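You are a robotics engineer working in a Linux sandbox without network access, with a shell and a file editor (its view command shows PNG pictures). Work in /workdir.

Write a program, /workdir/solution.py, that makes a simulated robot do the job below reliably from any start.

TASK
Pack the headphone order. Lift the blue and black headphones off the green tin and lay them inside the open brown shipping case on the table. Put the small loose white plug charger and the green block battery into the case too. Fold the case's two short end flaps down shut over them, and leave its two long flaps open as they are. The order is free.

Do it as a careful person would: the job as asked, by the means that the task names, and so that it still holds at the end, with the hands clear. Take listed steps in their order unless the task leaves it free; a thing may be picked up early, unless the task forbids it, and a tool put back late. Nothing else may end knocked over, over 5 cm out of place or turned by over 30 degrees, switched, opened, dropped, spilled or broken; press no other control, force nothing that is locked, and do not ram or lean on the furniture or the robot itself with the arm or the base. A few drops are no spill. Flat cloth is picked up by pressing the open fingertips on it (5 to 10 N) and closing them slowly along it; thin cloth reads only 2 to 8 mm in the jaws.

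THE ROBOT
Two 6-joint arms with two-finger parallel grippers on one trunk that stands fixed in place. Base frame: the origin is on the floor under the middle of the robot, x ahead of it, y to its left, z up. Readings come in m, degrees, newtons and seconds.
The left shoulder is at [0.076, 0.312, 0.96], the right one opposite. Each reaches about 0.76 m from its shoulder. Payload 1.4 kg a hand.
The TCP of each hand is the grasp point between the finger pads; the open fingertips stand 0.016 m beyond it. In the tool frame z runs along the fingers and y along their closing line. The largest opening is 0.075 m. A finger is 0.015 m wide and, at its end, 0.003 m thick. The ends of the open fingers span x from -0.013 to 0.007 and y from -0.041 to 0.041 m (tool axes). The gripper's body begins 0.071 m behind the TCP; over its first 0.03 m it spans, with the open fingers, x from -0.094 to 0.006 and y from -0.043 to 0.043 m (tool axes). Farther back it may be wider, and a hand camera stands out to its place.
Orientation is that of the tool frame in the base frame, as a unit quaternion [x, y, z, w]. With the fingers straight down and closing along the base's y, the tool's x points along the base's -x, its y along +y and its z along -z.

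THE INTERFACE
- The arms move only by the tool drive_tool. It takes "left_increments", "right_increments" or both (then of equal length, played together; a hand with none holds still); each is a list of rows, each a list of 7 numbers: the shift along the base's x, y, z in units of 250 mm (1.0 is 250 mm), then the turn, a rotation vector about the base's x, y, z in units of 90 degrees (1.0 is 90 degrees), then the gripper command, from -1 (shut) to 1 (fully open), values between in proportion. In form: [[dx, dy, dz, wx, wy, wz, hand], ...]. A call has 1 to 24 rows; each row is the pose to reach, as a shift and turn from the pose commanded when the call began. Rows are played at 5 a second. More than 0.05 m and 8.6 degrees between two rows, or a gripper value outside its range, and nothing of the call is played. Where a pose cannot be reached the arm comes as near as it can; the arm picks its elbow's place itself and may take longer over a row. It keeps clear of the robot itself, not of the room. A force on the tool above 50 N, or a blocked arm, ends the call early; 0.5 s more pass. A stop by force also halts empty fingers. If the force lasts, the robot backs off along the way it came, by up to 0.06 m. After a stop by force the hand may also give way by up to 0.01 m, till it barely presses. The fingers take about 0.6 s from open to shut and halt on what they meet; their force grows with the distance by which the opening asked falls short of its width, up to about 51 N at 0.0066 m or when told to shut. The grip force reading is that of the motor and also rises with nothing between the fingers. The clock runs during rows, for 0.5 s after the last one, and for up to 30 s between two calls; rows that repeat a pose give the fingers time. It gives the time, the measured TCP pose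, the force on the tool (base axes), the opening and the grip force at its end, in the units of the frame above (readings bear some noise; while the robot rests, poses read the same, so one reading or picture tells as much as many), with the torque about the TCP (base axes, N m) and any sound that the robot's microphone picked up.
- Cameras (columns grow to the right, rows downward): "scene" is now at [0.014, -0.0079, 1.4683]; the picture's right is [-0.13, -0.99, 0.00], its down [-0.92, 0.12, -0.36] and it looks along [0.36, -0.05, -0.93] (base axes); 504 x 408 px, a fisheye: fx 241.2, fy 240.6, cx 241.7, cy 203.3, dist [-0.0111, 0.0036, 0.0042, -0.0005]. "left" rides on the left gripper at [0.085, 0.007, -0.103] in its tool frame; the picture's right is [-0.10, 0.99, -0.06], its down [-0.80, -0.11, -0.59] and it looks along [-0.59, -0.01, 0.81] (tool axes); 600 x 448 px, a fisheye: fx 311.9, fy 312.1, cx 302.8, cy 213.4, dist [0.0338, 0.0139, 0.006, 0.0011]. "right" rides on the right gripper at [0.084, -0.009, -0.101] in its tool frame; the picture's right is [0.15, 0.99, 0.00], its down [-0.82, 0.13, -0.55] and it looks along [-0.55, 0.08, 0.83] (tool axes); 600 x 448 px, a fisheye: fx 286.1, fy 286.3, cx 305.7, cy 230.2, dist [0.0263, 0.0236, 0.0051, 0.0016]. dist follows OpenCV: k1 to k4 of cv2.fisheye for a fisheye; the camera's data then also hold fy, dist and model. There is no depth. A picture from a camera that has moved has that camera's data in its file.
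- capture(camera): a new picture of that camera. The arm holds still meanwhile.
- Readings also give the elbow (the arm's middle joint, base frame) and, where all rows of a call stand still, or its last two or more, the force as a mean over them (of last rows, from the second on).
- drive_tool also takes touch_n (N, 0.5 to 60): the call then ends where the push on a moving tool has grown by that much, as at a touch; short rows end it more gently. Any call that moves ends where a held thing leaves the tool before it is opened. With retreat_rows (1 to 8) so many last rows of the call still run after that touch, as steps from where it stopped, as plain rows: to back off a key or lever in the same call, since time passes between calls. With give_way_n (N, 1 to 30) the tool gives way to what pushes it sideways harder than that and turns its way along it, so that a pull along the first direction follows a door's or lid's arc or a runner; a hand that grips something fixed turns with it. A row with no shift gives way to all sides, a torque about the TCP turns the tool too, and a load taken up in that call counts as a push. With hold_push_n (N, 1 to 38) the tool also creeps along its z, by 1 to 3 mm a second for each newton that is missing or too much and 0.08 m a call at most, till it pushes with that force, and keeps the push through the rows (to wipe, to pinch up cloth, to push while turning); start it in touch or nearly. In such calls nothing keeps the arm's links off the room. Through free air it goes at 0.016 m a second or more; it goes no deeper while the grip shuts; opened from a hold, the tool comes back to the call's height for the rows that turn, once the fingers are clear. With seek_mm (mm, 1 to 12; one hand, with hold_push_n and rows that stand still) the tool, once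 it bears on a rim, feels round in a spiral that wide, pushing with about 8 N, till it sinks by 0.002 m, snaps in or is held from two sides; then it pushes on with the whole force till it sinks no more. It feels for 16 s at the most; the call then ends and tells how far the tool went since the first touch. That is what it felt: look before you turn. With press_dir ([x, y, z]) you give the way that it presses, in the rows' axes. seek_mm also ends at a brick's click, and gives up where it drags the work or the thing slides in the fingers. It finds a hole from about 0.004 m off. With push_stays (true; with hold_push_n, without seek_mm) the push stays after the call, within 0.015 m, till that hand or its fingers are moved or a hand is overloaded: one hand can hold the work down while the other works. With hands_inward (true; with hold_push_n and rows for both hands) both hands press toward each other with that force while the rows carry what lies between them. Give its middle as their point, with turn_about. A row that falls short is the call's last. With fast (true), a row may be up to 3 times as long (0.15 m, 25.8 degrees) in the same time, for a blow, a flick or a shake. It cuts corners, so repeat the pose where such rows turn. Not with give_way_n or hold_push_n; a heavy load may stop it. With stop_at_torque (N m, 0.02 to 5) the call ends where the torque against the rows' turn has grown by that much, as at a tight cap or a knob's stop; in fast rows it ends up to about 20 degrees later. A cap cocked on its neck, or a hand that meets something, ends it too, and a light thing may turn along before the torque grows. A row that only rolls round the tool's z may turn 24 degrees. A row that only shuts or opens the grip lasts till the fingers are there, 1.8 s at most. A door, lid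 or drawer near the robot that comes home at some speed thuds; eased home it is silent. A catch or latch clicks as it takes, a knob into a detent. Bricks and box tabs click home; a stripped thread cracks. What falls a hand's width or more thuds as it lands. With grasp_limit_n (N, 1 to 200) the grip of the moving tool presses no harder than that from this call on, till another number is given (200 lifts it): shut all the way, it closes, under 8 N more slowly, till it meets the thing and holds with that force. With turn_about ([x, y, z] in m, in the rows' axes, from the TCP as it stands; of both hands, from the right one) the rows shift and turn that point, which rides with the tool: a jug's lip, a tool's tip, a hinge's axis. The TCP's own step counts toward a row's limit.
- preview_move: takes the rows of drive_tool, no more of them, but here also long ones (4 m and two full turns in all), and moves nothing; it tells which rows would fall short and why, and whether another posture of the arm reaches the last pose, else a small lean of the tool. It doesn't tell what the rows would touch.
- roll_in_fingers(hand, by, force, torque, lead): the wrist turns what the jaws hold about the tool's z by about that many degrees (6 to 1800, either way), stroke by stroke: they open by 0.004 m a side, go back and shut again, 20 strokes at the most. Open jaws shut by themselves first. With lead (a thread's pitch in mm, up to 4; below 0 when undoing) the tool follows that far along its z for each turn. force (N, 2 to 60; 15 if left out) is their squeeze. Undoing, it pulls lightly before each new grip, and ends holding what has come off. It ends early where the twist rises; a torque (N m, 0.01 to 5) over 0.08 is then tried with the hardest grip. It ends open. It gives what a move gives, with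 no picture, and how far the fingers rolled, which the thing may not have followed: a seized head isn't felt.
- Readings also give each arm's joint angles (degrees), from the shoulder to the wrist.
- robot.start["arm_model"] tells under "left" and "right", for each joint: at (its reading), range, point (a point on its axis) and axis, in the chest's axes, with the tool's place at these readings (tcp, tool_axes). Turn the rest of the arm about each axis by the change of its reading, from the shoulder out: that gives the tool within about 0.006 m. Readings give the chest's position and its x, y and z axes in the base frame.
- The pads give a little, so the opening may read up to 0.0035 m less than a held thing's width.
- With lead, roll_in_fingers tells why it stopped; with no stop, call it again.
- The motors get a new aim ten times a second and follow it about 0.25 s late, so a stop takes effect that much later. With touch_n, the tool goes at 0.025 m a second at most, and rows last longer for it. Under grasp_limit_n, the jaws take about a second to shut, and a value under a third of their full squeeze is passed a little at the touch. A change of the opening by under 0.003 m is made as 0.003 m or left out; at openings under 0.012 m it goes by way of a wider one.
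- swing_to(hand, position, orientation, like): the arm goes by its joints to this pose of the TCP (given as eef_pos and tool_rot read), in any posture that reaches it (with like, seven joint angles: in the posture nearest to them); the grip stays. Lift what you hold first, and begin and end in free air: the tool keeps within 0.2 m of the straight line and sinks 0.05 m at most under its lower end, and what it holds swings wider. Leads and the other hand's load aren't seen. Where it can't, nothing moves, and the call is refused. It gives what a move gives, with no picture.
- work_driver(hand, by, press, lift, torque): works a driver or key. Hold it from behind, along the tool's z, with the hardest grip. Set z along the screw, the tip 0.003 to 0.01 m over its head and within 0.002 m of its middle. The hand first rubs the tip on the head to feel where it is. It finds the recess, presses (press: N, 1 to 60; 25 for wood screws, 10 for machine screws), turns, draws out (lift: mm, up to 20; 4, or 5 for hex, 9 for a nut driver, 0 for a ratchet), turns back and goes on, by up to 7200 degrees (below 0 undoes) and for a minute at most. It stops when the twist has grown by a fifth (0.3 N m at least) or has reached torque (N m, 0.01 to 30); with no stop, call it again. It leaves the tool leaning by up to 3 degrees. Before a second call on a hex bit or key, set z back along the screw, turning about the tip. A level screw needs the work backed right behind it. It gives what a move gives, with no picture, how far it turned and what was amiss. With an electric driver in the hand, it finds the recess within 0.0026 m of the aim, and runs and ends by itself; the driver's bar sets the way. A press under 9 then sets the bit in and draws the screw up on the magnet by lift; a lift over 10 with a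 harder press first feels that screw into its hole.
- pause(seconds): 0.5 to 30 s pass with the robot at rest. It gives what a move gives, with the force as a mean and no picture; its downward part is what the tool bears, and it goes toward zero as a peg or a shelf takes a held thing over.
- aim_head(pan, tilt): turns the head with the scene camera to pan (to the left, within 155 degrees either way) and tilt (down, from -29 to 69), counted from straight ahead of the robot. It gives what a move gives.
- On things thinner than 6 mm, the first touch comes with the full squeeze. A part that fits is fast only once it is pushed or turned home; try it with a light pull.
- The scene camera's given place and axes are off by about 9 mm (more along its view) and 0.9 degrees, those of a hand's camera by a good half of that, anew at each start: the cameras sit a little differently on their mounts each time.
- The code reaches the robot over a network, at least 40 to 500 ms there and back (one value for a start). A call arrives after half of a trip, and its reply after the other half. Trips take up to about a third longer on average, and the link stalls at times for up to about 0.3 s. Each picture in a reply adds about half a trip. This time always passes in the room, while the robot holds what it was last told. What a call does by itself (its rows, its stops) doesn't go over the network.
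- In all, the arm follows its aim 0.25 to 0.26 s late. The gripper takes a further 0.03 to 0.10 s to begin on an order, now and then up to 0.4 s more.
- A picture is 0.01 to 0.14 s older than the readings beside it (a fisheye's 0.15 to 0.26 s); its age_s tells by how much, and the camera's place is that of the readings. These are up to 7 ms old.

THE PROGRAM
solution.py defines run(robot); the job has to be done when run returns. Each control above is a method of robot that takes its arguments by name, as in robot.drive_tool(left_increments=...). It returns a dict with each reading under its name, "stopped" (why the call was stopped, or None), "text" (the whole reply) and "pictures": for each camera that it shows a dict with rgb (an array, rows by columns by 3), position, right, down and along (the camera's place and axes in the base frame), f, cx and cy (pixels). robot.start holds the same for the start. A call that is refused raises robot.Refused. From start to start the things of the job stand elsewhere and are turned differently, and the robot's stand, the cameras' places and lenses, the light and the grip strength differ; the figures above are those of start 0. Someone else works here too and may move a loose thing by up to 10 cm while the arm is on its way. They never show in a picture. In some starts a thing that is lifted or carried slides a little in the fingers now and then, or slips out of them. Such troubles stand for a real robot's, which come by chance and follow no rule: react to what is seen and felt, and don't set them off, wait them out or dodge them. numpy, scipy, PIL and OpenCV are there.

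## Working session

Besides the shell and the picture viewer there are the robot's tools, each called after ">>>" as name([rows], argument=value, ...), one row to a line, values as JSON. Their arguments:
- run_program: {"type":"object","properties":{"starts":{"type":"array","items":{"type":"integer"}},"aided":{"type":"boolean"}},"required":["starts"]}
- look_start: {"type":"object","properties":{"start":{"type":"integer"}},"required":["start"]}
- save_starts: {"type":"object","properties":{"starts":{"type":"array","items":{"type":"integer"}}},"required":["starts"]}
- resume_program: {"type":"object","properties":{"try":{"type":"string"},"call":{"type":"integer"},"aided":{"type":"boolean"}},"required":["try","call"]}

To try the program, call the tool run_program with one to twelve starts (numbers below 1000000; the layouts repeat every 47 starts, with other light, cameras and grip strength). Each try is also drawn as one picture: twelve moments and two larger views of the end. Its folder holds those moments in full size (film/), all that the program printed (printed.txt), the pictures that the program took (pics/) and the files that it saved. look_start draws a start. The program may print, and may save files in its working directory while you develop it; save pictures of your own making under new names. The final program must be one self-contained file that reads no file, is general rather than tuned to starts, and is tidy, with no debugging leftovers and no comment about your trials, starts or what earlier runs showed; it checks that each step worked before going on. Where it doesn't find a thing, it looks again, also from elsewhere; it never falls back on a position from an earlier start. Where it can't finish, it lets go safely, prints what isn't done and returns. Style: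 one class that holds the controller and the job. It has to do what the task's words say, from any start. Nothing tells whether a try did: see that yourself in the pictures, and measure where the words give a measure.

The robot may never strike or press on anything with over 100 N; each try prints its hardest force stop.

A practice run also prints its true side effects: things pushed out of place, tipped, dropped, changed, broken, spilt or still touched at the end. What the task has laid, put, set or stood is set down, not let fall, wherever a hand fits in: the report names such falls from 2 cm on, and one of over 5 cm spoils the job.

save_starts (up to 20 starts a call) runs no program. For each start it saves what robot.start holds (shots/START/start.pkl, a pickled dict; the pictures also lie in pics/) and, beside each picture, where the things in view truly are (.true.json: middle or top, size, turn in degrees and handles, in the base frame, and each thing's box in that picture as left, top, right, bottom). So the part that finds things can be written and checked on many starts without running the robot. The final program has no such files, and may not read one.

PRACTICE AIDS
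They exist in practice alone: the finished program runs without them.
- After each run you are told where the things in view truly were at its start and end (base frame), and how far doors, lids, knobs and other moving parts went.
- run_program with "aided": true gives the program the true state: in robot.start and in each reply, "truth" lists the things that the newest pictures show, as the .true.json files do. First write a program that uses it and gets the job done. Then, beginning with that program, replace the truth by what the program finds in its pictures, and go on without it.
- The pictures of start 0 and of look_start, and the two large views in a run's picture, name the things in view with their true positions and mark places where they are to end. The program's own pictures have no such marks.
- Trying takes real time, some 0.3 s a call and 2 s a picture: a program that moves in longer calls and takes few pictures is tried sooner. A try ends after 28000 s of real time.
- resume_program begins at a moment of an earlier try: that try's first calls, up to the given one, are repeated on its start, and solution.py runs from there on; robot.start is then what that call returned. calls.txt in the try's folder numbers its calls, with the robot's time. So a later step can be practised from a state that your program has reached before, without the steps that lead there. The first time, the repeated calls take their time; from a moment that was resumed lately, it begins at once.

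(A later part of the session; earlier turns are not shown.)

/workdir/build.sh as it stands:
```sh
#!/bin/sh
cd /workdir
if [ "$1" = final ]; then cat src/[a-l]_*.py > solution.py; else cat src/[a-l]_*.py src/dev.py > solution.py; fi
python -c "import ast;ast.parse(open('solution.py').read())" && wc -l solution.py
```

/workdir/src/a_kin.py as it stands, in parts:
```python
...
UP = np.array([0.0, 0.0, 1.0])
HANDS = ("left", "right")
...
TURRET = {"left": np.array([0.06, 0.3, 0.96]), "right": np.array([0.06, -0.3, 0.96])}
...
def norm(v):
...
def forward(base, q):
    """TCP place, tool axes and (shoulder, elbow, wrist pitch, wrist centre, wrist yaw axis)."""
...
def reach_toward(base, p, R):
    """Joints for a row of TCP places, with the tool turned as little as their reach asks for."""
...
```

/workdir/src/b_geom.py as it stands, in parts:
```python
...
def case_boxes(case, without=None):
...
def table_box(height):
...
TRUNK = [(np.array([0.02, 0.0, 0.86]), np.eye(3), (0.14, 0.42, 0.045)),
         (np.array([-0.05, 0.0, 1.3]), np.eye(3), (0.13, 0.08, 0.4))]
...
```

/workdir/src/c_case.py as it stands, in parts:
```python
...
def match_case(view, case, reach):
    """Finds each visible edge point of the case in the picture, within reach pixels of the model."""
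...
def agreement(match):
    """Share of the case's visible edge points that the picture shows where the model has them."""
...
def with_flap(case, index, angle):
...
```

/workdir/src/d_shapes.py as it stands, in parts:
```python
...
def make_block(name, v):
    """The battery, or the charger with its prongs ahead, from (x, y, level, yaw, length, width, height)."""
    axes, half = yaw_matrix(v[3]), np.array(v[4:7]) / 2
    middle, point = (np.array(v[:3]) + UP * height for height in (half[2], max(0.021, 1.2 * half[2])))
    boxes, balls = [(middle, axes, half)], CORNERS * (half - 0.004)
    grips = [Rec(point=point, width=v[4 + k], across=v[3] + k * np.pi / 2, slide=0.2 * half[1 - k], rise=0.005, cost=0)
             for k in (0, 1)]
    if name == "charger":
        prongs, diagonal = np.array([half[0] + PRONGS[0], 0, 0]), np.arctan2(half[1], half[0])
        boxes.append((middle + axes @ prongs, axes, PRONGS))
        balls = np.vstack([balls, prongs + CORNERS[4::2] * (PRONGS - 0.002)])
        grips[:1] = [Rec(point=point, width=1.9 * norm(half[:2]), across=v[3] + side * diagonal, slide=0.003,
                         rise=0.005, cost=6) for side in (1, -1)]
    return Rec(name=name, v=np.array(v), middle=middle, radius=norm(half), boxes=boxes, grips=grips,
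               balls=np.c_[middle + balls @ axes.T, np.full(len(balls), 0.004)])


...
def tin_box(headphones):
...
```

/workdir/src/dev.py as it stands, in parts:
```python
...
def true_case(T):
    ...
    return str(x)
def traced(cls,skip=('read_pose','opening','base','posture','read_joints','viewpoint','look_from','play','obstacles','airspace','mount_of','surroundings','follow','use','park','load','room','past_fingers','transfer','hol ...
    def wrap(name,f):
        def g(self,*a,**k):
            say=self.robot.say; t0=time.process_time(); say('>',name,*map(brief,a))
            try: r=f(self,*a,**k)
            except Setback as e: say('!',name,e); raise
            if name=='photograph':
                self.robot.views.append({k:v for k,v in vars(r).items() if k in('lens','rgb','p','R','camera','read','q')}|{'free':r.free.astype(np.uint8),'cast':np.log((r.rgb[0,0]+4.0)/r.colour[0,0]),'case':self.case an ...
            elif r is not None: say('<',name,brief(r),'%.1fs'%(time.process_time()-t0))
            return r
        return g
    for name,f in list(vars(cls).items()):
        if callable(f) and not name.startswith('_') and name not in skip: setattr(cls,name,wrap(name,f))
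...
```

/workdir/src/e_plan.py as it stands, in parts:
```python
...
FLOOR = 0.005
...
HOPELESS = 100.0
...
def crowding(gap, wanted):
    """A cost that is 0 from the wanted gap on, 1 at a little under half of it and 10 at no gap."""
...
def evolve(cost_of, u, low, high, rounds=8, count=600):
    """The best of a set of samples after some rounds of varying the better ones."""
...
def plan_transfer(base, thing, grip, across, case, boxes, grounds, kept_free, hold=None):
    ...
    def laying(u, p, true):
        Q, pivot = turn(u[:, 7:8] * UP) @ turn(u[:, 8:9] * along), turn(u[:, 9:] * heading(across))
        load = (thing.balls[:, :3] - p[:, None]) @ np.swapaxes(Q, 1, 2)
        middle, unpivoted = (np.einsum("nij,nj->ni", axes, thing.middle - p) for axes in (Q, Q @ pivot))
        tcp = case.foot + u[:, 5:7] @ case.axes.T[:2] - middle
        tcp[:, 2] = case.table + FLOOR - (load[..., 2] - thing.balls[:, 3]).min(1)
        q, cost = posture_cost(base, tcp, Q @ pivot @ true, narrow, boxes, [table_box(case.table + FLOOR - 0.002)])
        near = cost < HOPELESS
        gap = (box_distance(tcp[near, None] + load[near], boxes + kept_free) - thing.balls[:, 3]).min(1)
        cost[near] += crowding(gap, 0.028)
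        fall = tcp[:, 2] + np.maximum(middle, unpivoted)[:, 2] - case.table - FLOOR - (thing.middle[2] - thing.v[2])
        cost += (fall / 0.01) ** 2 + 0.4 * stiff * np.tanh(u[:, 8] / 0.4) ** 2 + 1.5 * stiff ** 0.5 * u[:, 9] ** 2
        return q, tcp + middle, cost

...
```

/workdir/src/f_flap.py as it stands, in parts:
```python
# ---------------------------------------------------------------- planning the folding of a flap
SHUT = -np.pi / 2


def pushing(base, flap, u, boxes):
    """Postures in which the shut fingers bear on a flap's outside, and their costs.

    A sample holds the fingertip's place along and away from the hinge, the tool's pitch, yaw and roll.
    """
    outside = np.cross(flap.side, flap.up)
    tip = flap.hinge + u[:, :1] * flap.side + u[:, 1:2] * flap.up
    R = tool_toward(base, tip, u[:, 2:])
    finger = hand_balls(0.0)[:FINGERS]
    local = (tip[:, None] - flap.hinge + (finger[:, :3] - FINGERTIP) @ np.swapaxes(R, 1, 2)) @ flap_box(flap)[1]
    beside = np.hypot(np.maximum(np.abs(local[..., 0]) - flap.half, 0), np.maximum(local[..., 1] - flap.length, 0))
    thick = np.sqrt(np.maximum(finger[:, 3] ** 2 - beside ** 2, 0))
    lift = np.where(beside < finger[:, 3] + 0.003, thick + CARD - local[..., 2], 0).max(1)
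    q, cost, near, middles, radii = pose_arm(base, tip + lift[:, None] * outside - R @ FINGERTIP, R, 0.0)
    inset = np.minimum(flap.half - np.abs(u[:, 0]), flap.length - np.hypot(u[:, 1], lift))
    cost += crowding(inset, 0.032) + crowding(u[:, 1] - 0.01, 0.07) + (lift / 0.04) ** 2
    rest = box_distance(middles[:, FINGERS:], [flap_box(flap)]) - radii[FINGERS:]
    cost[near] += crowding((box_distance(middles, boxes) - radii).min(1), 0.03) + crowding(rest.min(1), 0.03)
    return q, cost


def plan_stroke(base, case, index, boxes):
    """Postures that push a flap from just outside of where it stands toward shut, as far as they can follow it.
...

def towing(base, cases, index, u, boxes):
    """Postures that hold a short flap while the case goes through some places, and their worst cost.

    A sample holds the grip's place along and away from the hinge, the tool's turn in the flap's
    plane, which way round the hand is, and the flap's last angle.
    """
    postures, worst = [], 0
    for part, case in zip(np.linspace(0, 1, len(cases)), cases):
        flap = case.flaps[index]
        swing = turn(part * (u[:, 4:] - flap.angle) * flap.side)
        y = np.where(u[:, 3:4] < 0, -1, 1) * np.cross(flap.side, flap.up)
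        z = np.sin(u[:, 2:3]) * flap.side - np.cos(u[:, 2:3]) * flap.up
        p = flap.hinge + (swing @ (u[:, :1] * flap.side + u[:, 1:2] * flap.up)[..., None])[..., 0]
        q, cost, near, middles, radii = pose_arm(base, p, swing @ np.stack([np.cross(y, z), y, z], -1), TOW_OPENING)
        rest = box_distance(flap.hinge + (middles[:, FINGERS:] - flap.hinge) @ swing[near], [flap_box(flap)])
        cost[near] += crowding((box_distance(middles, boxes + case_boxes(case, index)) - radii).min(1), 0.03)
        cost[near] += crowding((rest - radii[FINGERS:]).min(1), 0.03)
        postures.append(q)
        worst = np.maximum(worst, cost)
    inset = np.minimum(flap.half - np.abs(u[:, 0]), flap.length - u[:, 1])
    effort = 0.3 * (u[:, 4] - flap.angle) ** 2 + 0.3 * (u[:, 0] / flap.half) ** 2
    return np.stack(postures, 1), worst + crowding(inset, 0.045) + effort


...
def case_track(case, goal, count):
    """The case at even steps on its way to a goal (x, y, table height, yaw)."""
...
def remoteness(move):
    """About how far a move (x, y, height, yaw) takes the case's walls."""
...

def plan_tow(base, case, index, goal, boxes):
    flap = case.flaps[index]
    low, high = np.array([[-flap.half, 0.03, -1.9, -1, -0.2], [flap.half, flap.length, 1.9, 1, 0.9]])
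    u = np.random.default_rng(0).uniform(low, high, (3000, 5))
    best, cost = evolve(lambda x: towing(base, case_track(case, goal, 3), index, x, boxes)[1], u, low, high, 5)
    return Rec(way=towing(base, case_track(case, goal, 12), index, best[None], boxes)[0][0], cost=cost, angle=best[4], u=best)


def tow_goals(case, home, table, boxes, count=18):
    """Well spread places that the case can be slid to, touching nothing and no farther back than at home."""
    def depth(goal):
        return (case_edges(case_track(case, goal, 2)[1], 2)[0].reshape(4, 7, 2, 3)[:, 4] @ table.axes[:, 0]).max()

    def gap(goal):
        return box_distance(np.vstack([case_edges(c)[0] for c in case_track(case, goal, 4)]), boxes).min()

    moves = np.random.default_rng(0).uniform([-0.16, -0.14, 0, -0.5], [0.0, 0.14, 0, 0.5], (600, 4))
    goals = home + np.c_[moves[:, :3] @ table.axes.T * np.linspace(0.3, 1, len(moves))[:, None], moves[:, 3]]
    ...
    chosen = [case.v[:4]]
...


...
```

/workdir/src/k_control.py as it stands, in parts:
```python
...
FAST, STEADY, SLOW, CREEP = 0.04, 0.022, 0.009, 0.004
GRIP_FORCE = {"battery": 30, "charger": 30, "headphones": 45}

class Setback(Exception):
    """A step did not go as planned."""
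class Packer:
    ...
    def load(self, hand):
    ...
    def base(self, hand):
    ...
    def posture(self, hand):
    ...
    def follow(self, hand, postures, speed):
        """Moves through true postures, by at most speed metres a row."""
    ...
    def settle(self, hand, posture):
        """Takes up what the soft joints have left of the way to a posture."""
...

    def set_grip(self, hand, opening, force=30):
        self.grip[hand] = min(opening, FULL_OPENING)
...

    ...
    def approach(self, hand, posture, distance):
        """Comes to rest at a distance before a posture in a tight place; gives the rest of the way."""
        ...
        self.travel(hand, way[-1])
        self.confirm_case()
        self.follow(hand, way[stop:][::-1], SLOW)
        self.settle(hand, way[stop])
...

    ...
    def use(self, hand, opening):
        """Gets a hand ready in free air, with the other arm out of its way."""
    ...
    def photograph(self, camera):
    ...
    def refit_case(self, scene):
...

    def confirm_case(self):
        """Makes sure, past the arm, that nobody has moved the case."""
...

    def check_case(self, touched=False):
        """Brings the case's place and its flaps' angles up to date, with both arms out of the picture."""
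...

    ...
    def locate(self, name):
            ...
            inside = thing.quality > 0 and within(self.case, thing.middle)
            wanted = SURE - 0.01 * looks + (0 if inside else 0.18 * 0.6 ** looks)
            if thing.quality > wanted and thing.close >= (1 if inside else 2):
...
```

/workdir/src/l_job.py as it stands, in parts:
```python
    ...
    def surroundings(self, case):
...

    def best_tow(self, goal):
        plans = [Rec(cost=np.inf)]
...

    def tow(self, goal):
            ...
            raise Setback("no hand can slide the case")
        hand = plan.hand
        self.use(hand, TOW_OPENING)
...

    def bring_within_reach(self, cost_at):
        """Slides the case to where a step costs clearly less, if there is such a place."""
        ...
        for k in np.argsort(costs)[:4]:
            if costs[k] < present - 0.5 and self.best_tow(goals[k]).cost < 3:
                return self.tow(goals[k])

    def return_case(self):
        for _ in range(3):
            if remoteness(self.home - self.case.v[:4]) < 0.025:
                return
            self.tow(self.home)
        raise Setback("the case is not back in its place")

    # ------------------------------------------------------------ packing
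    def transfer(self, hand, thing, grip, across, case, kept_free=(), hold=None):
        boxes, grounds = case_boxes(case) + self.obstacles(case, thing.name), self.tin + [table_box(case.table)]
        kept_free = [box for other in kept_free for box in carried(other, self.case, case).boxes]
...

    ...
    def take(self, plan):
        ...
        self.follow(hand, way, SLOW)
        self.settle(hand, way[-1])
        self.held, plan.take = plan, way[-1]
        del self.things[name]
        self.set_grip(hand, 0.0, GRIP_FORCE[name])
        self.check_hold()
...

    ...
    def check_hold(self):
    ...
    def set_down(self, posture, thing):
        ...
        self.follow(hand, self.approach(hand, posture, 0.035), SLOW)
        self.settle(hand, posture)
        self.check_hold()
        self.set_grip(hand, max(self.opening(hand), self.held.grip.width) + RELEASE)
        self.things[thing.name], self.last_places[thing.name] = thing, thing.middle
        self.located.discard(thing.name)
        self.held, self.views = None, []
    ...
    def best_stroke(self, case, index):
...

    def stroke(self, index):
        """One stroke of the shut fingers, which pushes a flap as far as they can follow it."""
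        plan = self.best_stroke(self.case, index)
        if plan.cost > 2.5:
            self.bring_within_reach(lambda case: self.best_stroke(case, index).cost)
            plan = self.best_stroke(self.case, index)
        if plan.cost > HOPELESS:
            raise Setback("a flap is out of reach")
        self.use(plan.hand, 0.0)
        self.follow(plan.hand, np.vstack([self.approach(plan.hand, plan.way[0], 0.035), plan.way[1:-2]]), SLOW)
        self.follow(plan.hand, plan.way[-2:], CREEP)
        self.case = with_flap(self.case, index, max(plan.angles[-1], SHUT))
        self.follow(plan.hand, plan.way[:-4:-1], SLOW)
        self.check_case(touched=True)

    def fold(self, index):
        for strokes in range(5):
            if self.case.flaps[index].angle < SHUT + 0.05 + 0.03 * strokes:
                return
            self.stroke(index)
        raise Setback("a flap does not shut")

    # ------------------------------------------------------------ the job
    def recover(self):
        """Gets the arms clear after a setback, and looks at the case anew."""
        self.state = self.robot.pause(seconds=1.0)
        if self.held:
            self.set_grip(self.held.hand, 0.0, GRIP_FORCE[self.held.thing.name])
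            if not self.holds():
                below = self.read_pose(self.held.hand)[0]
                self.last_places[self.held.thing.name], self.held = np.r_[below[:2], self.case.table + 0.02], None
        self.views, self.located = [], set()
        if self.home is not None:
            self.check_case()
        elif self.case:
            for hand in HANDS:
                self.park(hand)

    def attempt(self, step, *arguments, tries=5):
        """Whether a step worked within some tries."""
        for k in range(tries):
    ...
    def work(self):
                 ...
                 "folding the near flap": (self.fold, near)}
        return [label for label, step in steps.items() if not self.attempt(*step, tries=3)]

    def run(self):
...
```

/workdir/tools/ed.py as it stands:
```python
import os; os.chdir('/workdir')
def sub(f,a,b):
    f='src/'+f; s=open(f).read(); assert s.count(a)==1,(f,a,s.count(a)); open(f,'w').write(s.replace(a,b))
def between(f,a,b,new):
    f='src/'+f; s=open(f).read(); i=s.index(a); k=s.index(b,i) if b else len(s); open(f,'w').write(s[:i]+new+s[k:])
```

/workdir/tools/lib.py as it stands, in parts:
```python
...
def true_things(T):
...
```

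```bash
cd /workdir && python - <<'E'
exec(open('/workdir/tools/ed.py').read())
sub('f_flap.py','def towing(base, cases, index, u, boxes):','def towing(base, cases, index, angle, u, boxes):')
sub('f_flap.py','''    """Postures that hold a short flap while the case goes through some places, and their worst cost.
''','''    """Postures that turn a short flap toward an angle while the case goes through some places, and their worst cost.
''')
sub('f_flap.py','0.3 * (u[:, 4] - flap.angle) ** 2','0.3 * (u[:, 4] - angle) ** 2')
between('f_flap.py','def plan_tow','def tow_goals','''def plan_tow(base, case, index, goal, boxes, bend=False):
    """Postures that slide the case to a goal by a short flap, which stays about as it is or is bent well in."""
    def held(u, steps):
        return towing(base, case_track(case, goal, steps), index, SHUT if bend else flap.angle, u, boxes)

    flap = case.flaps[index]
    least, most = (-1.0, BENT - 0.15) if bend else (min(flap.angle, -0.2), 0.9)
    low, high = np.array([[-flap.half, 0.03, -1.9, -1, least], [flap.half, flap.length, 1.9, 1, most]])
    u = np.random.default_rng(0).uniform(low, high, (3000, 5))
    best, cost = evolve(lambda x: held(x, 3 + bend)[1], u, low, high, 5)
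    return Rec(way=held(best[None], 12)[0][0], cost=cost, angle=best[4], u=best)


''')
sub('f_flap.py','SHUT = -np.pi / 2\n','SHUT, BENT = -np.pi / 2, -0.4\n')
E
cat > tools/t_bend.py <<'E'
from lib import *
for n in map(int,sys.argv[1:]):
    s,T=load(n); case=true_case(T); th=true_things(T); boxes=[tin_box(th['headphones']),table_box(case.table+0.03)]+TRUNK; o=f'{n:2d} z{case.table:.2f} yaw{np.degrees(case.yaw)%180:4.0f}'
    for i in sorted((0,2),key=lambda i:-norm(case.flaps[i].hinge)):
        ps=[plan_tow(TURRET[h],case,i,case.v[:4],boxes,True) for h in HANDS]; p=min(ps,key=lambda p:p.cost)
        st=min(plan_stroke(TURRET[h],case,i,boxes+case_boxes(case,i)).cost for h in HANDS)
        c2=with_flap(case,i,p.angle); st2=min(plan_stroke(TURRET[h],c2,i,boxes+case_boxes(case,i)).cost for h in HANDS)
        o+=' | r%.2f a%3d bend %5.1f to %3d t%4d push %4.1f %4.1f'%(norm(case.flaps[i].hinge[:2]),np.degrees(case.flaps[i].angle),p.cost,np.degrees(p.angle),np.degrees(p.u[2]),st,st2)
    print(o,flush=True)
E
(python tools/t_bend.py $(seq 0 23) > /tmp/o1 2>&1 &  python tools/t_bend.py $(seq 24 46) > /tmp/o2 2>&1; wait); cat /tmp/o1 /tmp/o2
```

```text
 0 z0.71 yaw 172 | r0.73 a 57 bend 146.3 to -57 t 105 push 117.1  0.0 | r0.46 a 18 bend   3.1 to -31 t -58 push  0.0  0.0
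 1 z0.82 yaw  75 | r0.61 a 37 bend   1.6 to -31 t -29 push  0.0  0.0 | r0.56 a 54 bend   1.9 to -31 t  41 push  0.0  0.0
 2 z0.70 yaw 145 | r0.70 a 51 bend  10.0 to -31 t  81 push  6.2  0.1 | r0.50 a 11 bend   1.2 to -31 t -28 push  0.0  0.0
 3 z0.80 yaw 102 | r0.47 a 32 bend   0.4 to -31 t  30 push  0.0  0.0 | r0.46 a 22 bend   0.5 to -31 t -31 push  0.0  0.0
 4 z0.73 yaw  34 | r0.64 a 42 bend   3.1 to -31 t -64 push  0.2  0.0 | r0.42 a 38 bend   0.4 to -31 t  25 push  0.0  0.0
 5 z0.81 yaw  16 | r0.75 a 33 bend 132.0 to -55 t-108 push 115.4  0.1 | r0.49 a 53 bend   7.7 to -31 t  64 push  0.0  0.0
 6 z0.74 yaw 123 | r0.68 a  9 bend   2.1 to -31 t  34 push  0.0  0.0 | r0.54 a 48 bend   3.7 to -42 t -52 push  0.0  0.0
 7 z0.71 yaw 142 | r0.64 a 58 bend   3.1 to -31 t  68 push  0.2  0.0 | r0.41 a 33 bend   0.3 to -39 t -20 push  0.0  0.0
 8 z0.72 yaw  54 | r0.67 a 54 bend   2.3 to -31 t -62 push  0.1  0.0 | r0.53 a 44 bend   2.0 to -31 t  38 push  0.0  0.0
 9 z0.82 yaw 174 | r0.79 a 55 bend 162.9 to -57 t 108 push 162.5  0.1 | r0.50 a 30 bend   8.5 to -31 t -70 push  0.0  0.0
10 z0.80 yaw  64 | r0.75 a 22 bend   5.6 to -31 t -66 push  0.1  0.0 | r0.62 a 33 bend   5.7 to -31 t  65 push  0.0  0.0
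11 z0.70 yaw   7 | r0.65 a 14 bend  12.5 to -31 t -87 push  0.7  0.1 | r0.39 a 51 bend   1.2 to -31 t  34 push  0.2  0.0
12 z0.80 yaw   2 | r0.75 a 35 bend 153.8 to -35 t -91 push 118.2  0.3 | r0.46 a 22 bend   5.3 to -31 t -71 push  0.0  0.0
13 z0.71 yaw 171 | r0.70 a 16 bend 127.4 to -37 t  90 push  2.3  0.1 | r0.44 a 19 bend   2.6 to -31 t -59 push  0.0  0.0
14 z0.82 yaw  79 | r0.58 a 52 bend   0.3 to -37 t -29 push  0.1  0.0 | r0.48 a 32 bend   2.7 to -31 t  50 push  0.0  0.0
15 z0.72 yaw   0 | r0.64 a 24 bend  39.1 to -51 t -90 push  2.0  0.0 | r0.38 a 46 bend   2.3 to -31 t  40 push  0.2  0.0
16 z0.80 yaw  77 | r0.57 a 29 bend   0.4 to -31 t  29 push  0.0  0.0 | r0.57 a 39 bend   3.4 to -31 t -37 push  0.0  0.0
17 z0.71 yaw 164 | r0.71 a 14 bend  12.6 to -31 t  89 push  0.9  0.1 | r0.43 a 47 bend   1.0 to -31 t -35 push  0.1  0.0
18 z0.73 yaw 176 | r0.72 a 54 bend 146.2 to -45 t 101 push 116.6  0.0 | r0.44 a 29 bend   3.0 to -31 t  67 push  0.0  0.0
19 z0.80 yaw  83 | r0.55 a 50 bend   0.3 to -42 t -26 push  0.0  0.0 | r0.47 a 57 bend   1.2 to -31 t  46 push  0.0  0.0
20 z0.71 yaw   0 | r0.65 a 54 bend 132.6 to -51 t -97 push  3.5  0.0 | r0.39 a 29 bend   2.0 to -31 t -62 push  0.0  0.0
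21 z0.72 yaw  13 | r0.76 a 14 bend 141.6 to -51 t -91 push 108.5  0.1 | r0.50 a 56 bend   3.2 to -31 t  61 push  0.1  0.0
22 z0.73 yaw 101 | r0.62 a 14 bend   0.6 to -31 t  20 push  0.0  0.0 | r0.56 a 18 bend   2.1 to -31 t -34 push  0.0  0.0
23 z0.72 yaw 174 | r0.73 a 49 bend 150.3 to -53 t  98 push 115.7  0.0 | r0.45 a 42 bend   3.1 to -31 t -63 push  0.0  0.0
24 z0.71 yaw  85 | r0.50 a 49 bend   0.3 to -43 t  19 push  0.0  0.0 | r0.47 a 50 bend   0.4 to -31 t -27 push  0.0  0.0
25 z0.71 yaw 116 | r0.54 a 29 bend   0.2 to -52 t  13 push  0.0  0.0 | r0.40 a 20 bend   0.2 to -49 t -16 push  0.0  0.0
26 z0.73 yaw 172 | r0.72 a  9 bend 126.9 to -46 t  89 push  2.0  0.1 | r0.43 a 23 bend   3.3 to -31 t -64 push  0.0  0.0
27 z0.72 yaw  86 | r0.44 a 32 bend   0.3 to -41 t -20 push  0.0  0.0 | r0.41 a 39 bend   0.4 to -32 t  23 push  0.0  0.0
28 z0.74 yaw 131 | r0.61 a 14 bend   1.2 to -31 t  26 push  0.0  0.0 | r0.45 a 38 bend   2.5 to -31 t -32 push  0.0  0.0
29 z0.73 yaw 104 | r0.57 a 37 bend   0.2 to -52 t  14 push  0.0  0.0 | r0.47 a 17 bend   0.7 to -31 t -30 push  0.0  0.0
30 z0.81 yaw 177 | r0.76 a 19 bend 155.2 to -54 t 105 push 138.9  0.0 | r0.47 a 55 bend  10.9 to -31 t -68 push  0.1  0.0
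31 z0.73 yaw  19 | r0.70 a 58 bend  18.3 to -57 t-105 push  1.4  0.0 | r0.45 a 36 bend   2.2 to -31 t  34 push  0.0  0.0
32 z0.71 yaw 108 | r0.60 a 44 bend   0.9 to -31 t  24 push  0.0  0.0 | r0.56 a 33 bend   0.4 to -31 t -27 push  0.0  0.0
33 z0.72 yaw 173 | r0.69 a 44 bend 132.4 to -56 t 101 push 108.0  0.0 | r0.41 a 28 bend   3.2 to -31 t -42 push  0.0  0.0
34 z0.74 yaw 161 | r0.74 a 46 bend  43.9 to -41 t 103 push  3.3  0.1 | r0.47 a 41 bend   2.8 to -31 t -39 push  0.0  0.0
35 z0.74 yaw  69 | r0.64 a 54 bend   1.4 to -31 t -29 push  0.1  0.0 | r0.53 a 51 bend   3.5 to -31 t  64 push  0.0  0.0
36 z0.81 yaw 118 | r0.61 a 19 bend   0.6 to -32 t  37 push  0.0  0.0 | r0.47 a 18 bend   8.6 to -43 t -50 push  0.0  0.0
37 z0.80 yaw  31 | r0.78 a 31 bend  18.1 to -48 t -98 push  4.7  0.0 | r0.48 a 47 bend   1.7 to -31 t  47 push  0.0  0.0
38 z0.73 yaw 102 | r0.57 a 43 bend   0.3 to -40 t  22 push  0.0  0.0 | r0.51 a 22 bend   0.8 to -31 t -31 push  0.0  0.0
39 z0.78 yaw  96 | r0.78 a 18 bend   4.1 to -31 t  40 push  0.0  0.0 | r0.70 a 14 bend   6.7 to -31 t -67 push  0.0  0.0
40 z0.79 yaw  75 | r0.75 a 55 bend   5.1 to -33 t -44 push  0.0  0.0 | r0.68 a 48 bend   6.3 to -31 t  60 push  0.0  0.0
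41 z0.82 yaw  52 | r0.79 a 47 bend  11.3 to -31 t -83 push  0.3  0.1 | r0.58 a 31 bend   3.3 to -31 t  38 push  0.0  0.0
42 z0.79 yaw   9 | r0.72 a 29 bend 131.9 to -44 t-104 push 115.2  0.1 | r0.43 a 42 bend   4.6 to -32 t  63 push  0.0  0.0
43 z0.71 yaw 177 | r0.64 a 39 bend  30.8 to -38 t  91 push  2.3  0.0 | r0.37 a 27 bend   1.0 to -31 t -30 push  0.0  0.0
44 z0.80 yaw 167 | r0.73 a 14 bend  40.1 to -36 t  99 push 106.7  0.3 | r0.45 a 23 bend   8.8 to -32 t -50 push  0.0  0.0
45 z0.71 yaw 128 | r0.66 a 18 bend   1.3 to -31 t  30 push  0.0  0.0 | r0.47 a 40 bend   0.3 to -37 t -24 push  0.0  0.0
46 z0.81 yaw  66 | r0.81 a 31 bend  12.9 to -39 t -79 push  0.8  0.0 | r0.53 a 16 bend   0.4 to -31 t  31 push  0.0  0.0
```

```bash
cd /workdir && python - <<'E'
exec(open('/workdir/tools/ed.py').read())
sub('f_flap.py','''    inset = np.minimum(flap.half - np.abs(u[:, 0]), flap.length - np.hypot(u[:, 1], lift))
    cost += crowding(inset, 0.032) + crowding(u[:, 1] - 0.01, 0.07) + (lift / 0.04) ** 2
''','''    upright = np.cos(min(flap.angle, 0)) ** 2
    cost += crowding(flap.half - np.abs(u[:, 0]), 0.032) + (lift / 0.04) ** 2
    cost += crowding(flap.length - np.hypot(u[:, 1], lift), 0.034 - 0.013 * upright)
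    cost += crowding(u[:, 1] - 0.01, 0.07) + 1.5 * upright * np.maximum(flap.length / u[:, 1] - 1.15, 0)
''')
sub('f_flap.py','''    A sample holds the fingertip's place along and away from the hinge, the tool's pitch, yaw and roll.
''','''    A sample holds the fingertip's place along and away from the hinge, the tool's pitch, yaw and roll.
    A standing flap is pushed near its end, where it takes the least force, so that the case stays put.
''')
sub('f_flap.py','''    return Rec(way=held(best[None], 12)[0][0], cost=cost,''','''    return Rec(way=held(best[None], 12)[0][0], cost=cost / (1 + bend),''')

between('l_job.py','    def best_tow','        hand = plan.hand','''    def best_tow(self, case, goal, bend=None):
        plans = [Rec(cost=np.inf)]
        for hand in HANDS:
            for index in (0, 2):
                if case.flaps[index].angle > BENT - 0.4 and bend in (None, index):
                    plan = plan_tow(self.base(hand), case, index, goal, self.surroundings(case), bend == index)
                    plans.append(Rec(**vars(plan), hand=hand, index=index))
        return min(plans, key=lambda plan: plan.cost)

    def tow(self, goal, bend=None):
        """Takes the case by a short flap and slides it to a goal; a flap given as bend is turned in on the way."""
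        plan = self.best_tow(self.case, goal, bend)
        if plan.cost > 4:
            raise Setback("no hand can take the case by its flap")
''')
sub('l_job.py','self.best_tow(goals[k]).cost','self.best_tow(self.case, goals[k]).cost')
between('l_job.py','    def return_case','    # ------------------------------------------------------------ packing','''    def return_case(self):
        for slack in (0.015, 0.02, 0.025):
            if remoteness(self.home - self.case.v[:4]) < slack:
                return
            self.tow(self.home)
        raise Setback("the case is not back in its place")

''')
between('l_job.py','    def stroke','    # ------------------------------------------------------------ the job','''    def stroke(self, index):
        """Pushes a flap with the shut fingers, as far as they can follow it; tells whether the case slid instead."""
        plan = self.best_stroke(self.case, index)
        if plan.cost > 1.8:
            self.bring_within_reach(lambda case: self.best_stroke(case, index).cost)
            plan = self.best_stroke(self.case, index)
        if plan.cost > HOPELESS:
            raise Setback("a flap is out of reach")
        hand, done, slid = plan.hand, 0, False
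        self.use(hand, 0.0)
        self.follow(hand, self.approach(hand, plan.way[0], 0.035), SLOW)
        try:
            while done < len(plan.way) - 1 and not slid:
                self.follow(hand, plan.way[done + 1:done + 4], SLOW if done + 4 < len(plan.way) else CREEP)
                done = min(done + 3, len(plan.way) - 1)
                self.case = with_flap(self.case, index, max(plan.angles[done], SHUT))
                slid = plan.angles[done] > BENT - 0.6 and self.case_has_moved()
            self.follow(hand, plan.way[done::-1][:3 + 2 * slid], SLOW)
            self.case = with_flap(self.case, index, max(plan.angles[max(done - 3 * slid, 1)], SHUT))
        finally:
            self.check_case(touched=True)
        return slid

    def bend(self, index):
        """Grips a flap that is too stiff to be pushed over, and turns it in till a push bears down on it."""
        if self.best_tow(self.case, self.home, index).cost < 2:
            return self.tow(self.home, index)
        if self.case.flaps[2 - index].angle > BENT:
            self.bring_within_reach(lambda case: self.best_tow(case, case.v[:4], index).cost)
        self.tow(self.case.v[:4], index)

    def fold(self, index):
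        for strokes in range(5):
            if self.case.flaps[index].angle < SHUT + 0.05 + 0.03 * strokes:
                return
            if self.case.flaps[2 - index].angle < BENT and self.case.flaps[index].angle > BENT - 0.4:
                self.attempt(self.return_case, tries=1)
            if self.stroke(index) and self.case.flaps[index].angle > BENT:
                self.bend(index)

''')
sub('k_control.py','''        self.confirm_case()
''','''        if self.case_has_moved():
            raise Setback("the case has been moved")
''')
between('k_control.py','    def confirm_case','    def check_case','''    def case_has_moved(self):
        """Whether a look past the arm shows the case elsewhere."""
        scene = self.photograph("scene")
        case, quality = self.refit_case(scene)
        better = quality > agreement(match_case(scene, self.case, 3)) + 0.12
        return bool(better and remoteness(case.v[:4] - self.case.v[:4]) > 0.015)

''')
sub('k_control.py','SURE - 0.01 * looks','SURE - 0.003 * looks')
sub('k_control.py','{"battery": 30, "charger": 30, "headphones": 45}','{"battery": 35, "charger": 35, "headphones": 45}')
sub('k_control.py','''    def set_grip(''','''    def touch_down(self, hand, posture):
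        """Lets the soft arm rest the fingertips, or what they hold, on what lies just under them in a posture."""
        p, R, _ = forward(self.base(hand), [posture])
        self.follow(hand, reach_toward(self.base(hand), p - 0.012 * UP, R), CREEP)

    def set_grip(''')
sub('d_shapes.py','max(0.021, 1.2 * half[2])','max(0.018, 1.2 * half[2])')
sub('l_job.py','self.tin + [table_box(case.table)]','self.tin + [table_box(case.table - 0.005)]')
sub('e_plan.py','table_box(case.table + FLOOR - 0.002)','table_box(case.table + FLOOR - 0.007)')
sub('l_job.py','''        self.settle(hand, way[-1])
        self.held, plan.take''','''        self.settle(hand, way[-1])
        if name in BLOCKS:
            self.touch_down(hand, way[-1])
        self.held, plan.take''')
sub('l_job.py','''        self.settle(hand, posture)
        self.check_hold()
''','''        self.settle(hand, posture)
        if thing.name in BLOCKS:
            self.touch_down(hand, posture)
        self.check_hold()
''')
E
grep -n "confirm" src/*.py; ./build.sh
```

```text
1994 solution.py
```

```bash
cd /workdir && python - <<'E'
exec(open('/workdir/tools/ed.py').read())
sub('l_job.py','        if plan.cost > 1.8:\n','        if plan.cost > 1.8 and not self.is_last(index):\n')
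sub('l_job.py','''    def stroke(self, index):''','''    def is_last(self, index):
        """Whether no other flap is left to slide the case by."""
        return self.case.flaps[2 - index].angle < BENT

    def stroke(self, index):''')
sub('l_job.py','if self.case.flaps[2 - index].angle > BENT:','if not self.is_last(index):')
sub('l_job.py','if self.case.flaps[2 - index].angle < BENT and self.case.flaps[index].angle > BENT - 0.4:','if strokes and self.is_last(index) and self.case.flaps[index].angle > BENT - 0.4:')
sub('l_job.py','''                self.bend(index)
''','''                self.bend(index)
        raise Setback("a flap does not shut")
''')
sub('l_job.py','''        return [label for label, step in steps.items() if not self.attempt(*step, tries=3)]
''','''        undone = [label for label, step in steps.items() if not self.attempt(*step, tries=3)]
        return undone + ["leaving the case in its place"] * bool(remoteness(self.home - self.case.v[:4]) > 0.05)
''')
sub('dev.py',"'refit_case')","'refit_case','is_last')")
E
./build.sh
```

```text
2000 solution.py
```

>>> run_program(starts=[25,26,31,32,33,34], aided=true)

```text
start 25: the program ran to its end; ended at 374 s after 177 calls; force stops 0; side effects: none; picture: runs/018_start25/film.png
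truly, at the start (base frame, m): headphones middle [0.455, 0.294, 0.784], turned -104.0 degrees; case top [0.453, -0.062, 0.711], turned -64.0 degrees; plug charger middle [0.471, -0.28, 0.717], turned 172.0 degrees; empty shipping case middle [0.453, -0.062, 0.754], turned -64.0 degrees; block battery middle [0.352, -0.273, 0.728], turned 165.0 degrees; empty shipping case right flap middle [0.522, -0.202, 0.848], turned to 30.0 degrees (shut -90.0, open 60.0); empty shipping case left flap middle [0.388, 0.072, 0.851], turned to 20.7 degrees (shut -90.0, open 60.0); empty shipping case front flap middle [0.327, -0.124, 0.843], turned to 45.0 degrees (shut -90.0, open 60.0); empty shipping case back flap middle [0.58, 0.001, 0.843], turned to 45.0 degrees (shut -90.0, open 60.0); biscuit tin lid middle [0.455, 0.294, 0.747], turned -104.0 degrees; biscuit tin middle [0.455, 0.294, 0.728], turned -104.0 degrees
truly, at the end (base frame, m): headphones middle [0.476, -0.089, 0.743], turned 120.0 degrees; case top [0.453, -0.062, 0.711], turned -64.0 degrees; plug charger middle [0.46, -0.097, 0.722], turned -84.0 degrees; empty shipping case middle [0.453, -0.062, 0.754], turned -64.0 degrees; block battery middle [0.404, -0.011, 0.733], turned -160.0 degrees; empty shipping case right flap middle [0.488, -0.132, 0.802], turned to -90.0 degrees (shut -90.0, open 60.0); empty shipping case left flap middle [0.419, 0.008, 0.802], turned to -90.0 degrees (shut -90.0, open 60.0)
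truly, parts that move: empty shipping case right flap turns from -90 (shut) to 60 (open) degrees: 30 at the start, -90 to 30.1 on the way, -90 at the end; empty shipping case left flap turns from -90 (shut) to 60 (open) degrees: 20.7 at the start, -90 to 20.8 on the way, -90 at the end; empty shipping case front flap turns from -90 (shut) to 60 (open) degrees: 45 at the start, 45 to 45.5 on the way, 45.5 at the end; empty shipping case back flap turns from -90 (shut) to 60 (open) degrees: 45 at the start, 45 to 45.3 on the way, 45.3 at the end; spray bottle trigger turns from 0 (shut) to 20 (open) degrees: -0 at the start, -0 to -0 on the way, -0 at the end; sound meter hold button slides from 0 (shut) to 1 (open) mm: -0 at the start, -0 to -0 on the way, -0 at the end; music player minus button slides from 0 (shut) to 1 (open) mm: -0 at the start, -0 to -0 on the way, -0 at the end; music player plus button slides from 0 (shut) to 1 (open) mm: -0 at the start, -0 to -0 on the way, -0 at the end
The order is packed and the end flaps are shut.

start 26: the program ran to its end; ended at 865 s after 394 calls; force stops 0; side effects: none; picture: runs/018_start26/film.png
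truly, at the start (base frame, m): headphones middle [0.596, 0.308, 0.81], turned -72.0 degrees; case top [0.574, -0.039, 0.731], turned 172.0 degrees; plug charger middle [0.533, -0.257, 0.738], turned 64.0 degrees; empty shipping case middle [0.574, -0.039, 0.778], turned 172.0 degrees; block battery middle [0.394, -0.154, 0.749], turned -53.0 degrees; empty shipping case right flap middle [0.413, -0.017, 0.882], turned to 23.1 degrees (shut -90.0, open 60.0); empty shipping case left flap middle [0.723, -0.06, 0.886], turned to 9.5 degrees (shut -90.0, open 60.0); empty shipping case back flap middle [0.553, -0.19, 0.874], turned to 45.1 degrees (shut -90.0, open 60.0); biscuit tin lid middle [0.595, 0.308, 0.77], turned -72.0 degrees; biscuit tin middle [0.595, 0.308, 0.75], turned -72.0 degrees; empty shipping case front flap middle [0.596, 0.112, 0.874], turned to 45.0 degrees (shut -90.0, open 60.0); music player play button middle [0.646, 0.584, 0.74], slid to -0.0 (shut 0.0, open 0.001); black speaker middle [0.765, 0.412, 0.751], turned -76.0 degrees; music player middle [0.647, 0.597, 0.733], turned -1.0 degrees
truly, at the end (base frame, m): headphones middle [0.594, -0.01, 0.765], turned -28.0 degrees; case top [0.574, -0.031, 0.731], turned 171.0 degrees; plug charger middle [0.564, -0.081, 0.743], turned -69.0 degrees; empty shipping case middle [0.574, -0.031, 0.778], turned 171.0 degrees; block battery middle [0.6, -0.001, 0.755], turned -55.0 degrees; empty shipping case right flap middle [0.491, -0.018, 0.83], turned to -90.0 degrees (shut -90.0, open 60.0); empty shipping case left flap middle [0.657, -0.044, 0.833], turned to -86.4 degrees (shut -90.0, open 60.0)
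truly, parts that move: empty shipping case right flap turns from -90 (shut) to 60 (open) degrees: 23.1 at the start, -90 to 24 on the way, -90 at the end; empty shipping case left flap turns from -90 (shut) to 60 (open) degrees: 9.5 at the start, -86.4 to 9.5 on the way, -86.4 at the end; empty shipping case back flap turns from -90 (shut) to 60 (open) degrees: 45.1 at the start, 45.1 to 45.6 on the way, 45.6 at the end; empty shipping case front flap turns from -90 (shut) to 60 (open) degrees: 45 at the start, 45 to 45.6 on the way, 45.6 at the end; music player play button slides from 0 (shut) to 1 (open) mm: -0 at the start, -0 to -0 on the way, -0 at the end; music player minus button slides from 0 (shut) to 1 (open) mm: -0 at the start, -0 to -0 on the way, -0 at the end; spray bottle trigger turns from 0 (shut) to 20 (open) degrees: -0 at the start, -0 to -0 on the way, -0 at the end; sound meter hold button slides from 0 (shut) to 1 (open) mm: -0 at the start, -0 to -0 on the way, -0 at the end
Setback: the battery cannot be found.
Setback: the battery cannot be found.
Setback: the battery cannot be seen where expected.
Setback: stopped in row 11 (right hand): the held thing left the tool; the commanded pose is now the measured one.
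The order is packed and the end flaps are shut.

start 31: the program ran to its end; ended at 500 s after 227 calls; force stops 0; side effects: none; picture: runs/018_start31/film.png
truly, at the start (base frame, m): headphones middle [0.615, 0.248, 0.815], turned -92.0 degrees; case top [0.561, -0.109, 0.735], turned 19.0 degrees; plug charger middle [0.581, -0.363, 0.741], turned -60.0 degrees; empty shipping case middle [0.561, -0.109, 0.782], turned 19.0 degrees; block battery middle [0.449, -0.346, 0.752], turned 119.0 degrees; empty shipping case right flap middle [0.743, -0.045, 0.866], turned to 58.6 degrees (shut -90.0, open 60.0); empty shipping case left flap middle [0.392, -0.168, 0.882], turned to 36.6 degrees (shut -90.0, open 60.0); biscuit tin lid middle [0.614, 0.249, 0.775], turned -92.0 degrees; biscuit tin middle [0.614, 0.249, 0.754], turned -92.0 degrees; empty shipping case front flap middle [0.612, -0.257, 0.881], turned to 45.2 degrees (shut -90.0, open 60.0); empty shipping case back flap middle [0.509, 0.038, 0.881], turned to 45.2 degrees (shut -90.0, open 60.0); music player middle [0.652, 0.518, 0.736], turned 5.0 degrees; audio lead jack plug middle [0.648, 0.568, 0.736], turned -175.0 degrees; black speaker middle [0.785, 0.347, 0.754], turned -70.0 degrees; pine board middle [0.442, 0.702, 0.739], turned -85.0 degrees
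truly, at the end (base frame, m): headphones middle [0.523, -0.127, 0.77], turned 168.0 degrees; case top [0.564, -0.1, 0.735], turned 21.0 degrees; plug charger middle [0.646, -0.09, 0.747], turned -178.0 degrees; empty shipping case middle [0.564, -0.1, 0.782], turned 21.0 degrees; block battery middle [0.539, -0.062, 0.758], turned 107.0 degrees; empty shipping case right flap middle [0.644, -0.069, 0.836], turned to -90.0 degrees (shut -90.0, open 60.0); empty shipping case left flap middle [0.483, -0.132, 0.836], turned to -90.0 degrees (shut -90.0, open 60.0)
truly, parts that move: empty shipping case right flap turns from -90 (shut) to 60 (open) degrees: 58.6 at the start, -90 to 58.9 on the way, -90 at the end; empty shipping case left flap turns from -90 (shut) to 60 (open) degrees: 36.6 at the start, -90 to 37 on the way, -90 at the end; empty shipping case front flap turns from -90 (shut) to 60 (open) degrees: 45.2 at the start, 45.2 to 46.1 on the way, 46.1 at the end; empty shipping case back flap turns from -90 (shut) to 60 (open) degrees: 45.2 at the start, 45.2 to 46.1 on the way, 46.1 at the end; music player minus button slides from 0 (shut) to 1 (open) mm: -0 at the start, -0 to -0 on the way, -0 at the end; music player plus button slides from 0 (shut) to 1 (open) mm: -0 at the start, -0 to -0 on the way, -0 at the end; music player play button slides from 0 (shut) to 1 (open) mm: -0 at the start, -0 to -0 on the way, -0 at the end; spray bottle trigger turns from 0 (shut) to 20 (open) degrees: -0 at the start, -0 to -0 on the way, -0 at the end
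The order is packed and the end flaps are shut.

start 32: the program ran to its end; ended at 446 s after 211 calls; force stops 0; side effects: none; picture: runs/018_start32/film.png
truly, at the start (base frame, m): headphones middle [0.574, 0.347, 0.793], turned -91.0 degrees; case top [0.558, 0.081, 0.714], turned -72.0 degrees; plug charger middle [0.528, -0.224, 0.719], turned 70.0 degrees; empty shipping case middle [0.558, 0.081, 0.761], turned -72.0 degrees; block battery middle [0.432, -0.216, 0.731], turned -54.0 degrees; empty shipping case right flap middle [0.614, -0.092, 0.854], turned to 44.2 degrees (shut -90.0, open 60.0); empty shipping case left flap middle [0.505, 0.245, 0.86], turned to 33.9 degrees (shut -90.0, open 60.0); empty shipping case front flap middle [0.412, 0.033, 0.857], turned to 45.2 degrees (shut -90.0, open 60.0); biscuit tin lid middle [0.574, 0.347, 0.753], turned -91.0 degrees
truly, at the end (base frame, m): headphones middle [0.579, 0.061, 0.748], turned -110.0 degrees; case top [0.558, 0.081, 0.714], turned -72.0 degrees; plug charger middle [0.557, 0.054, 0.725], turned -78.0 degrees; empty shipping case middle [0.558, 0.081, 0.761], turned -72.0 degrees; block battery middle [0.59, 0.082, 0.737], turned -34.0 degrees; empty shipping case right flap middle [0.585, 0.0, 0.813], turned to -90.0 degrees (shut -90.0, open 60.0); empty shipping case left flap middle [0.532, 0.161, 0.813], turned to -90.0 degrees (shut -90.0, open 60.0)
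truly, parts that move: empty shipping case right flap turns from -90 (shut) to 60 (open) degrees: 44.2 at the start, -90 to 44.2 on the way, -90 at the end; empty shipping case left flap turns from -90 (shut) to 60 (open) degrees: 33.9 at the start, -90 to 34.2 on the way, -90 at the end; empty shipping case front flap turns from -90 (shut) to 60 (open) degrees: 45.2 at the start, 45.2 to 45.8 on the way, 45.8 at the end; empty shipping case back flap turns from -90 (shut) to 60 (open) degrees: 45.2 at the start, 45.2 to 45.8 on the way, 45.8 at the end; sound meter power button slides from 0 (shut) to 1 (open) mm: -0 at the start, -0 to -0 on the way, -0 at the end; sound meter hold button slides from 0 (shut) to 1 (open) mm: -0 at the start, -0 to -0 on the way, -0 at the end; music player play button slides from 0 (shut) to 1 (open) mm: -0 at the start, -0 to -0 on the way, -0 at the end; music player minus button slides from 0 (shut) to 1 (open) mm: -0 at the start, -0 to -0 on the way, -0 at the end
Setback: stopped in row 9 (right hand): the held thing left the tool; the commanded pose is now the measured one.
The order is packed and the end flaps are shut.

start 33: the program ran to its end; ended at 444 s after 226 calls; force stops 0; side effects: none; picture: runs/018_start33/film.png
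truly, at the start (base frame, m): headphones middle [0.605, 0.332, 0.803], turned -96.0 degrees; case top [0.546, 0.053, 0.724], turned -7.0 degrees; plug charger middle [0.495, -0.225, 0.73], turned -4.0 degrees; empty shipping case middle [0.546, 0.053, 0.771], turned -7.0 degrees; block battery middle [0.402, -0.285, 0.741], turned 99.0 degrees; empty shipping case right flap middle [0.727, 0.032, 0.864], turned to 44.6 degrees (shut -90.0, open 60.0); empty shipping case left flap middle [0.377, 0.073, 0.874], turned to 28.2 degrees (shut -90.0, open 60.0); empty shipping case front flap middle [0.528, -0.1, 0.868], turned to 45.1 degrees (shut -90.0, open 60.0); empty shipping case back flap middle [0.564, 0.206, 0.868], turned to 45.1 degrees (shut -90.0, open 60.0); biscuit tin lid middle [0.605, 0.332, 0.763], turned -96.0 degrees; biscuit tin middle [0.605, 0.332, 0.742], turned -96.0 degrees
truly, at the end (base frame, m): headphones middle [0.582, 0.049, 0.758], turned -30.0 degrees; case top [0.547, 0.046, 0.724], turned -9.0 degrees; plug charger middle [0.578, 0.065, 0.735], turned 37.0 degrees; empty shipping case middle [0.547, 0.046, 0.771], turned -9.0 degrees; block battery middle [0.554, -0.003, 0.747], turned -140.0 degrees; empty shipping case right flap middle [0.632, 0.033, 0.823], turned to -90.0 degrees (shut -90.0, open 60.0); empty shipping case left flap middle [0.463, 0.059, 0.823], turned to -90.0 degrees (shut -90.0, open 60.0)
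truly, parts that move: empty shipping case right flap turns from -90 (shut) to 60 (open) degrees: 44.6 at the start, -90 to 44.7 on the way, -90 at the end; empty shipping case left flap turns from -90 (shut) to 60 (open) degrees: 28.2 at the start, -90 to 29.5 on the way, -90 at the end; empty shipping case front flap turns from -90 (shut) to 60 (open) degrees: 45.1 at the start, 45.1 to 46.7 on the way, 46.7 at the end; empty shipping case back flap turns from -90 (shut) to 60 (open) degrees: 45.1 at the start, 45.1 to 46.4 on the way, 46.4 at the end; music player minus button slides from 0 (shut) to 1 (open) mm: -0 at the start, -0 to -0 on the way, -0 at the end; music player plus button slides from 0 (shut) to 1 (open) mm: -0 at the start, -0 to -0 on the way, -0 at the end; music player play button slides from 0 (shut) to 1 (open) mm: -0 at the start, -0 to -0 on the way, -0 at the end
The order is packed and the end flaps are shut.

start 34: the program ran to its end; ended at 671 s after 285 calls; force stops 0; side effects: none; picture: runs/018_start34/film.png
truly, at the start (base frame, m): headphones middle [0.598, 0.289, 0.825], turned -109.0 degrees; case top [0.599, -0.008, 0.745], turned -19.0 degrees; plug charger middle [0.547, -0.236, 0.752], turned 51.0 degrees; empty shipping case middle [0.599, -0.008, 0.792], turned -19.0 degrees; block battery middle [0.391, -0.228, 0.763], turned 53.0 degrees; empty shipping case right flap middle [0.773, -0.068, 0.885], turned to 46.4 degrees (shut -90.0, open 60.0); empty shipping case left flap middle [0.428, 0.051, 0.889], turned to 41.3 degrees (shut -90.0, open 60.0); empty shipping case front flap middle [0.548, -0.155, 0.89], turned to 45.1 degrees (shut -90.0, open 60.0); biscuit tin lid middle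 [0.597, 0.289, 0.785], turned -109.0 degrees; biscuit tin middle [0.597, 0.289, 0.764], turned -109.0 degrees; empty shipping case back flap middle [0.649, 0.138, 0.89], turned to 45.1 degrees (shut -90.0, open 60.0); music player middle [0.688, 0.554, 0.747], turned -2.0 degrees; audio lead speaker plug middle [0.795, 0.401, 0.776], turned -167.0 degrees; black speaker middle [0.803, 0.368, 0.765], turned -77.0 degrees; audio lead jack plug middle [0.689, 0.605, 0.747], turned 178.0 degrees
truly, at the end (base frame, m): headphones middle [0.611, -0.025, 0.78], turned -16.0 degrees; case top [0.596, -0.015, 0.745], turned -21.0 degrees; plug charger middle [0.615, 0.007, 0.758], turned 27.0 degrees; empty shipping case middle [0.596, -0.015, 0.792], turned -21.0 degrees; block battery middle [0.61, -0.056, 0.769], turned -134.0 degrees; empty shipping case right flap middle [0.677, -0.045, 0.849], turned to -86.0 degrees (shut -90.0, open 60.0); empty shipping case left flap middle [0.517, 0.016, 0.845], turned to -90.0 degrees (shut -90.0, open 60.0)
truly, parts that move: empty shipping case right flap turns from -90 (shut) to 60 (open) degrees: 46.4 at the start, -86 to 46.7 on the way, -86 at the end; empty shipping case left flap turns from -90 (shut) to 60 (open) degrees: 41.3 at the start, -90 to 43.8 on the way, -90 at the end; empty shipping case front flap turns from -90 (shut) to 60 (open) degrees: 45.1 at the start, 45.1 to 46.1 on the way, 46.1 at the end; empty shipping case back flap turns from -90 (shut) to 60 (open) degrees: 45.1 at the start, 45.1 to 46.5 on the way, 46.5 at the end; music player minus button slides from 0 (shut) to 1 (open) mm: -0 at the start, -0 to -0 on the way, -0 at the end; music player plus button slides from 0 (shut) to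 1 (open) mm: -0 at the start, -0 to -0 on the way, -0 at the end; music player play button slides from 0 (shut) to 1 (open) mm: -0 at the start, -0 to -0 on the way, -0 at the end
Setback: the battery cannot be seen where expected.
The order is packed and the end flaps are shut.
```

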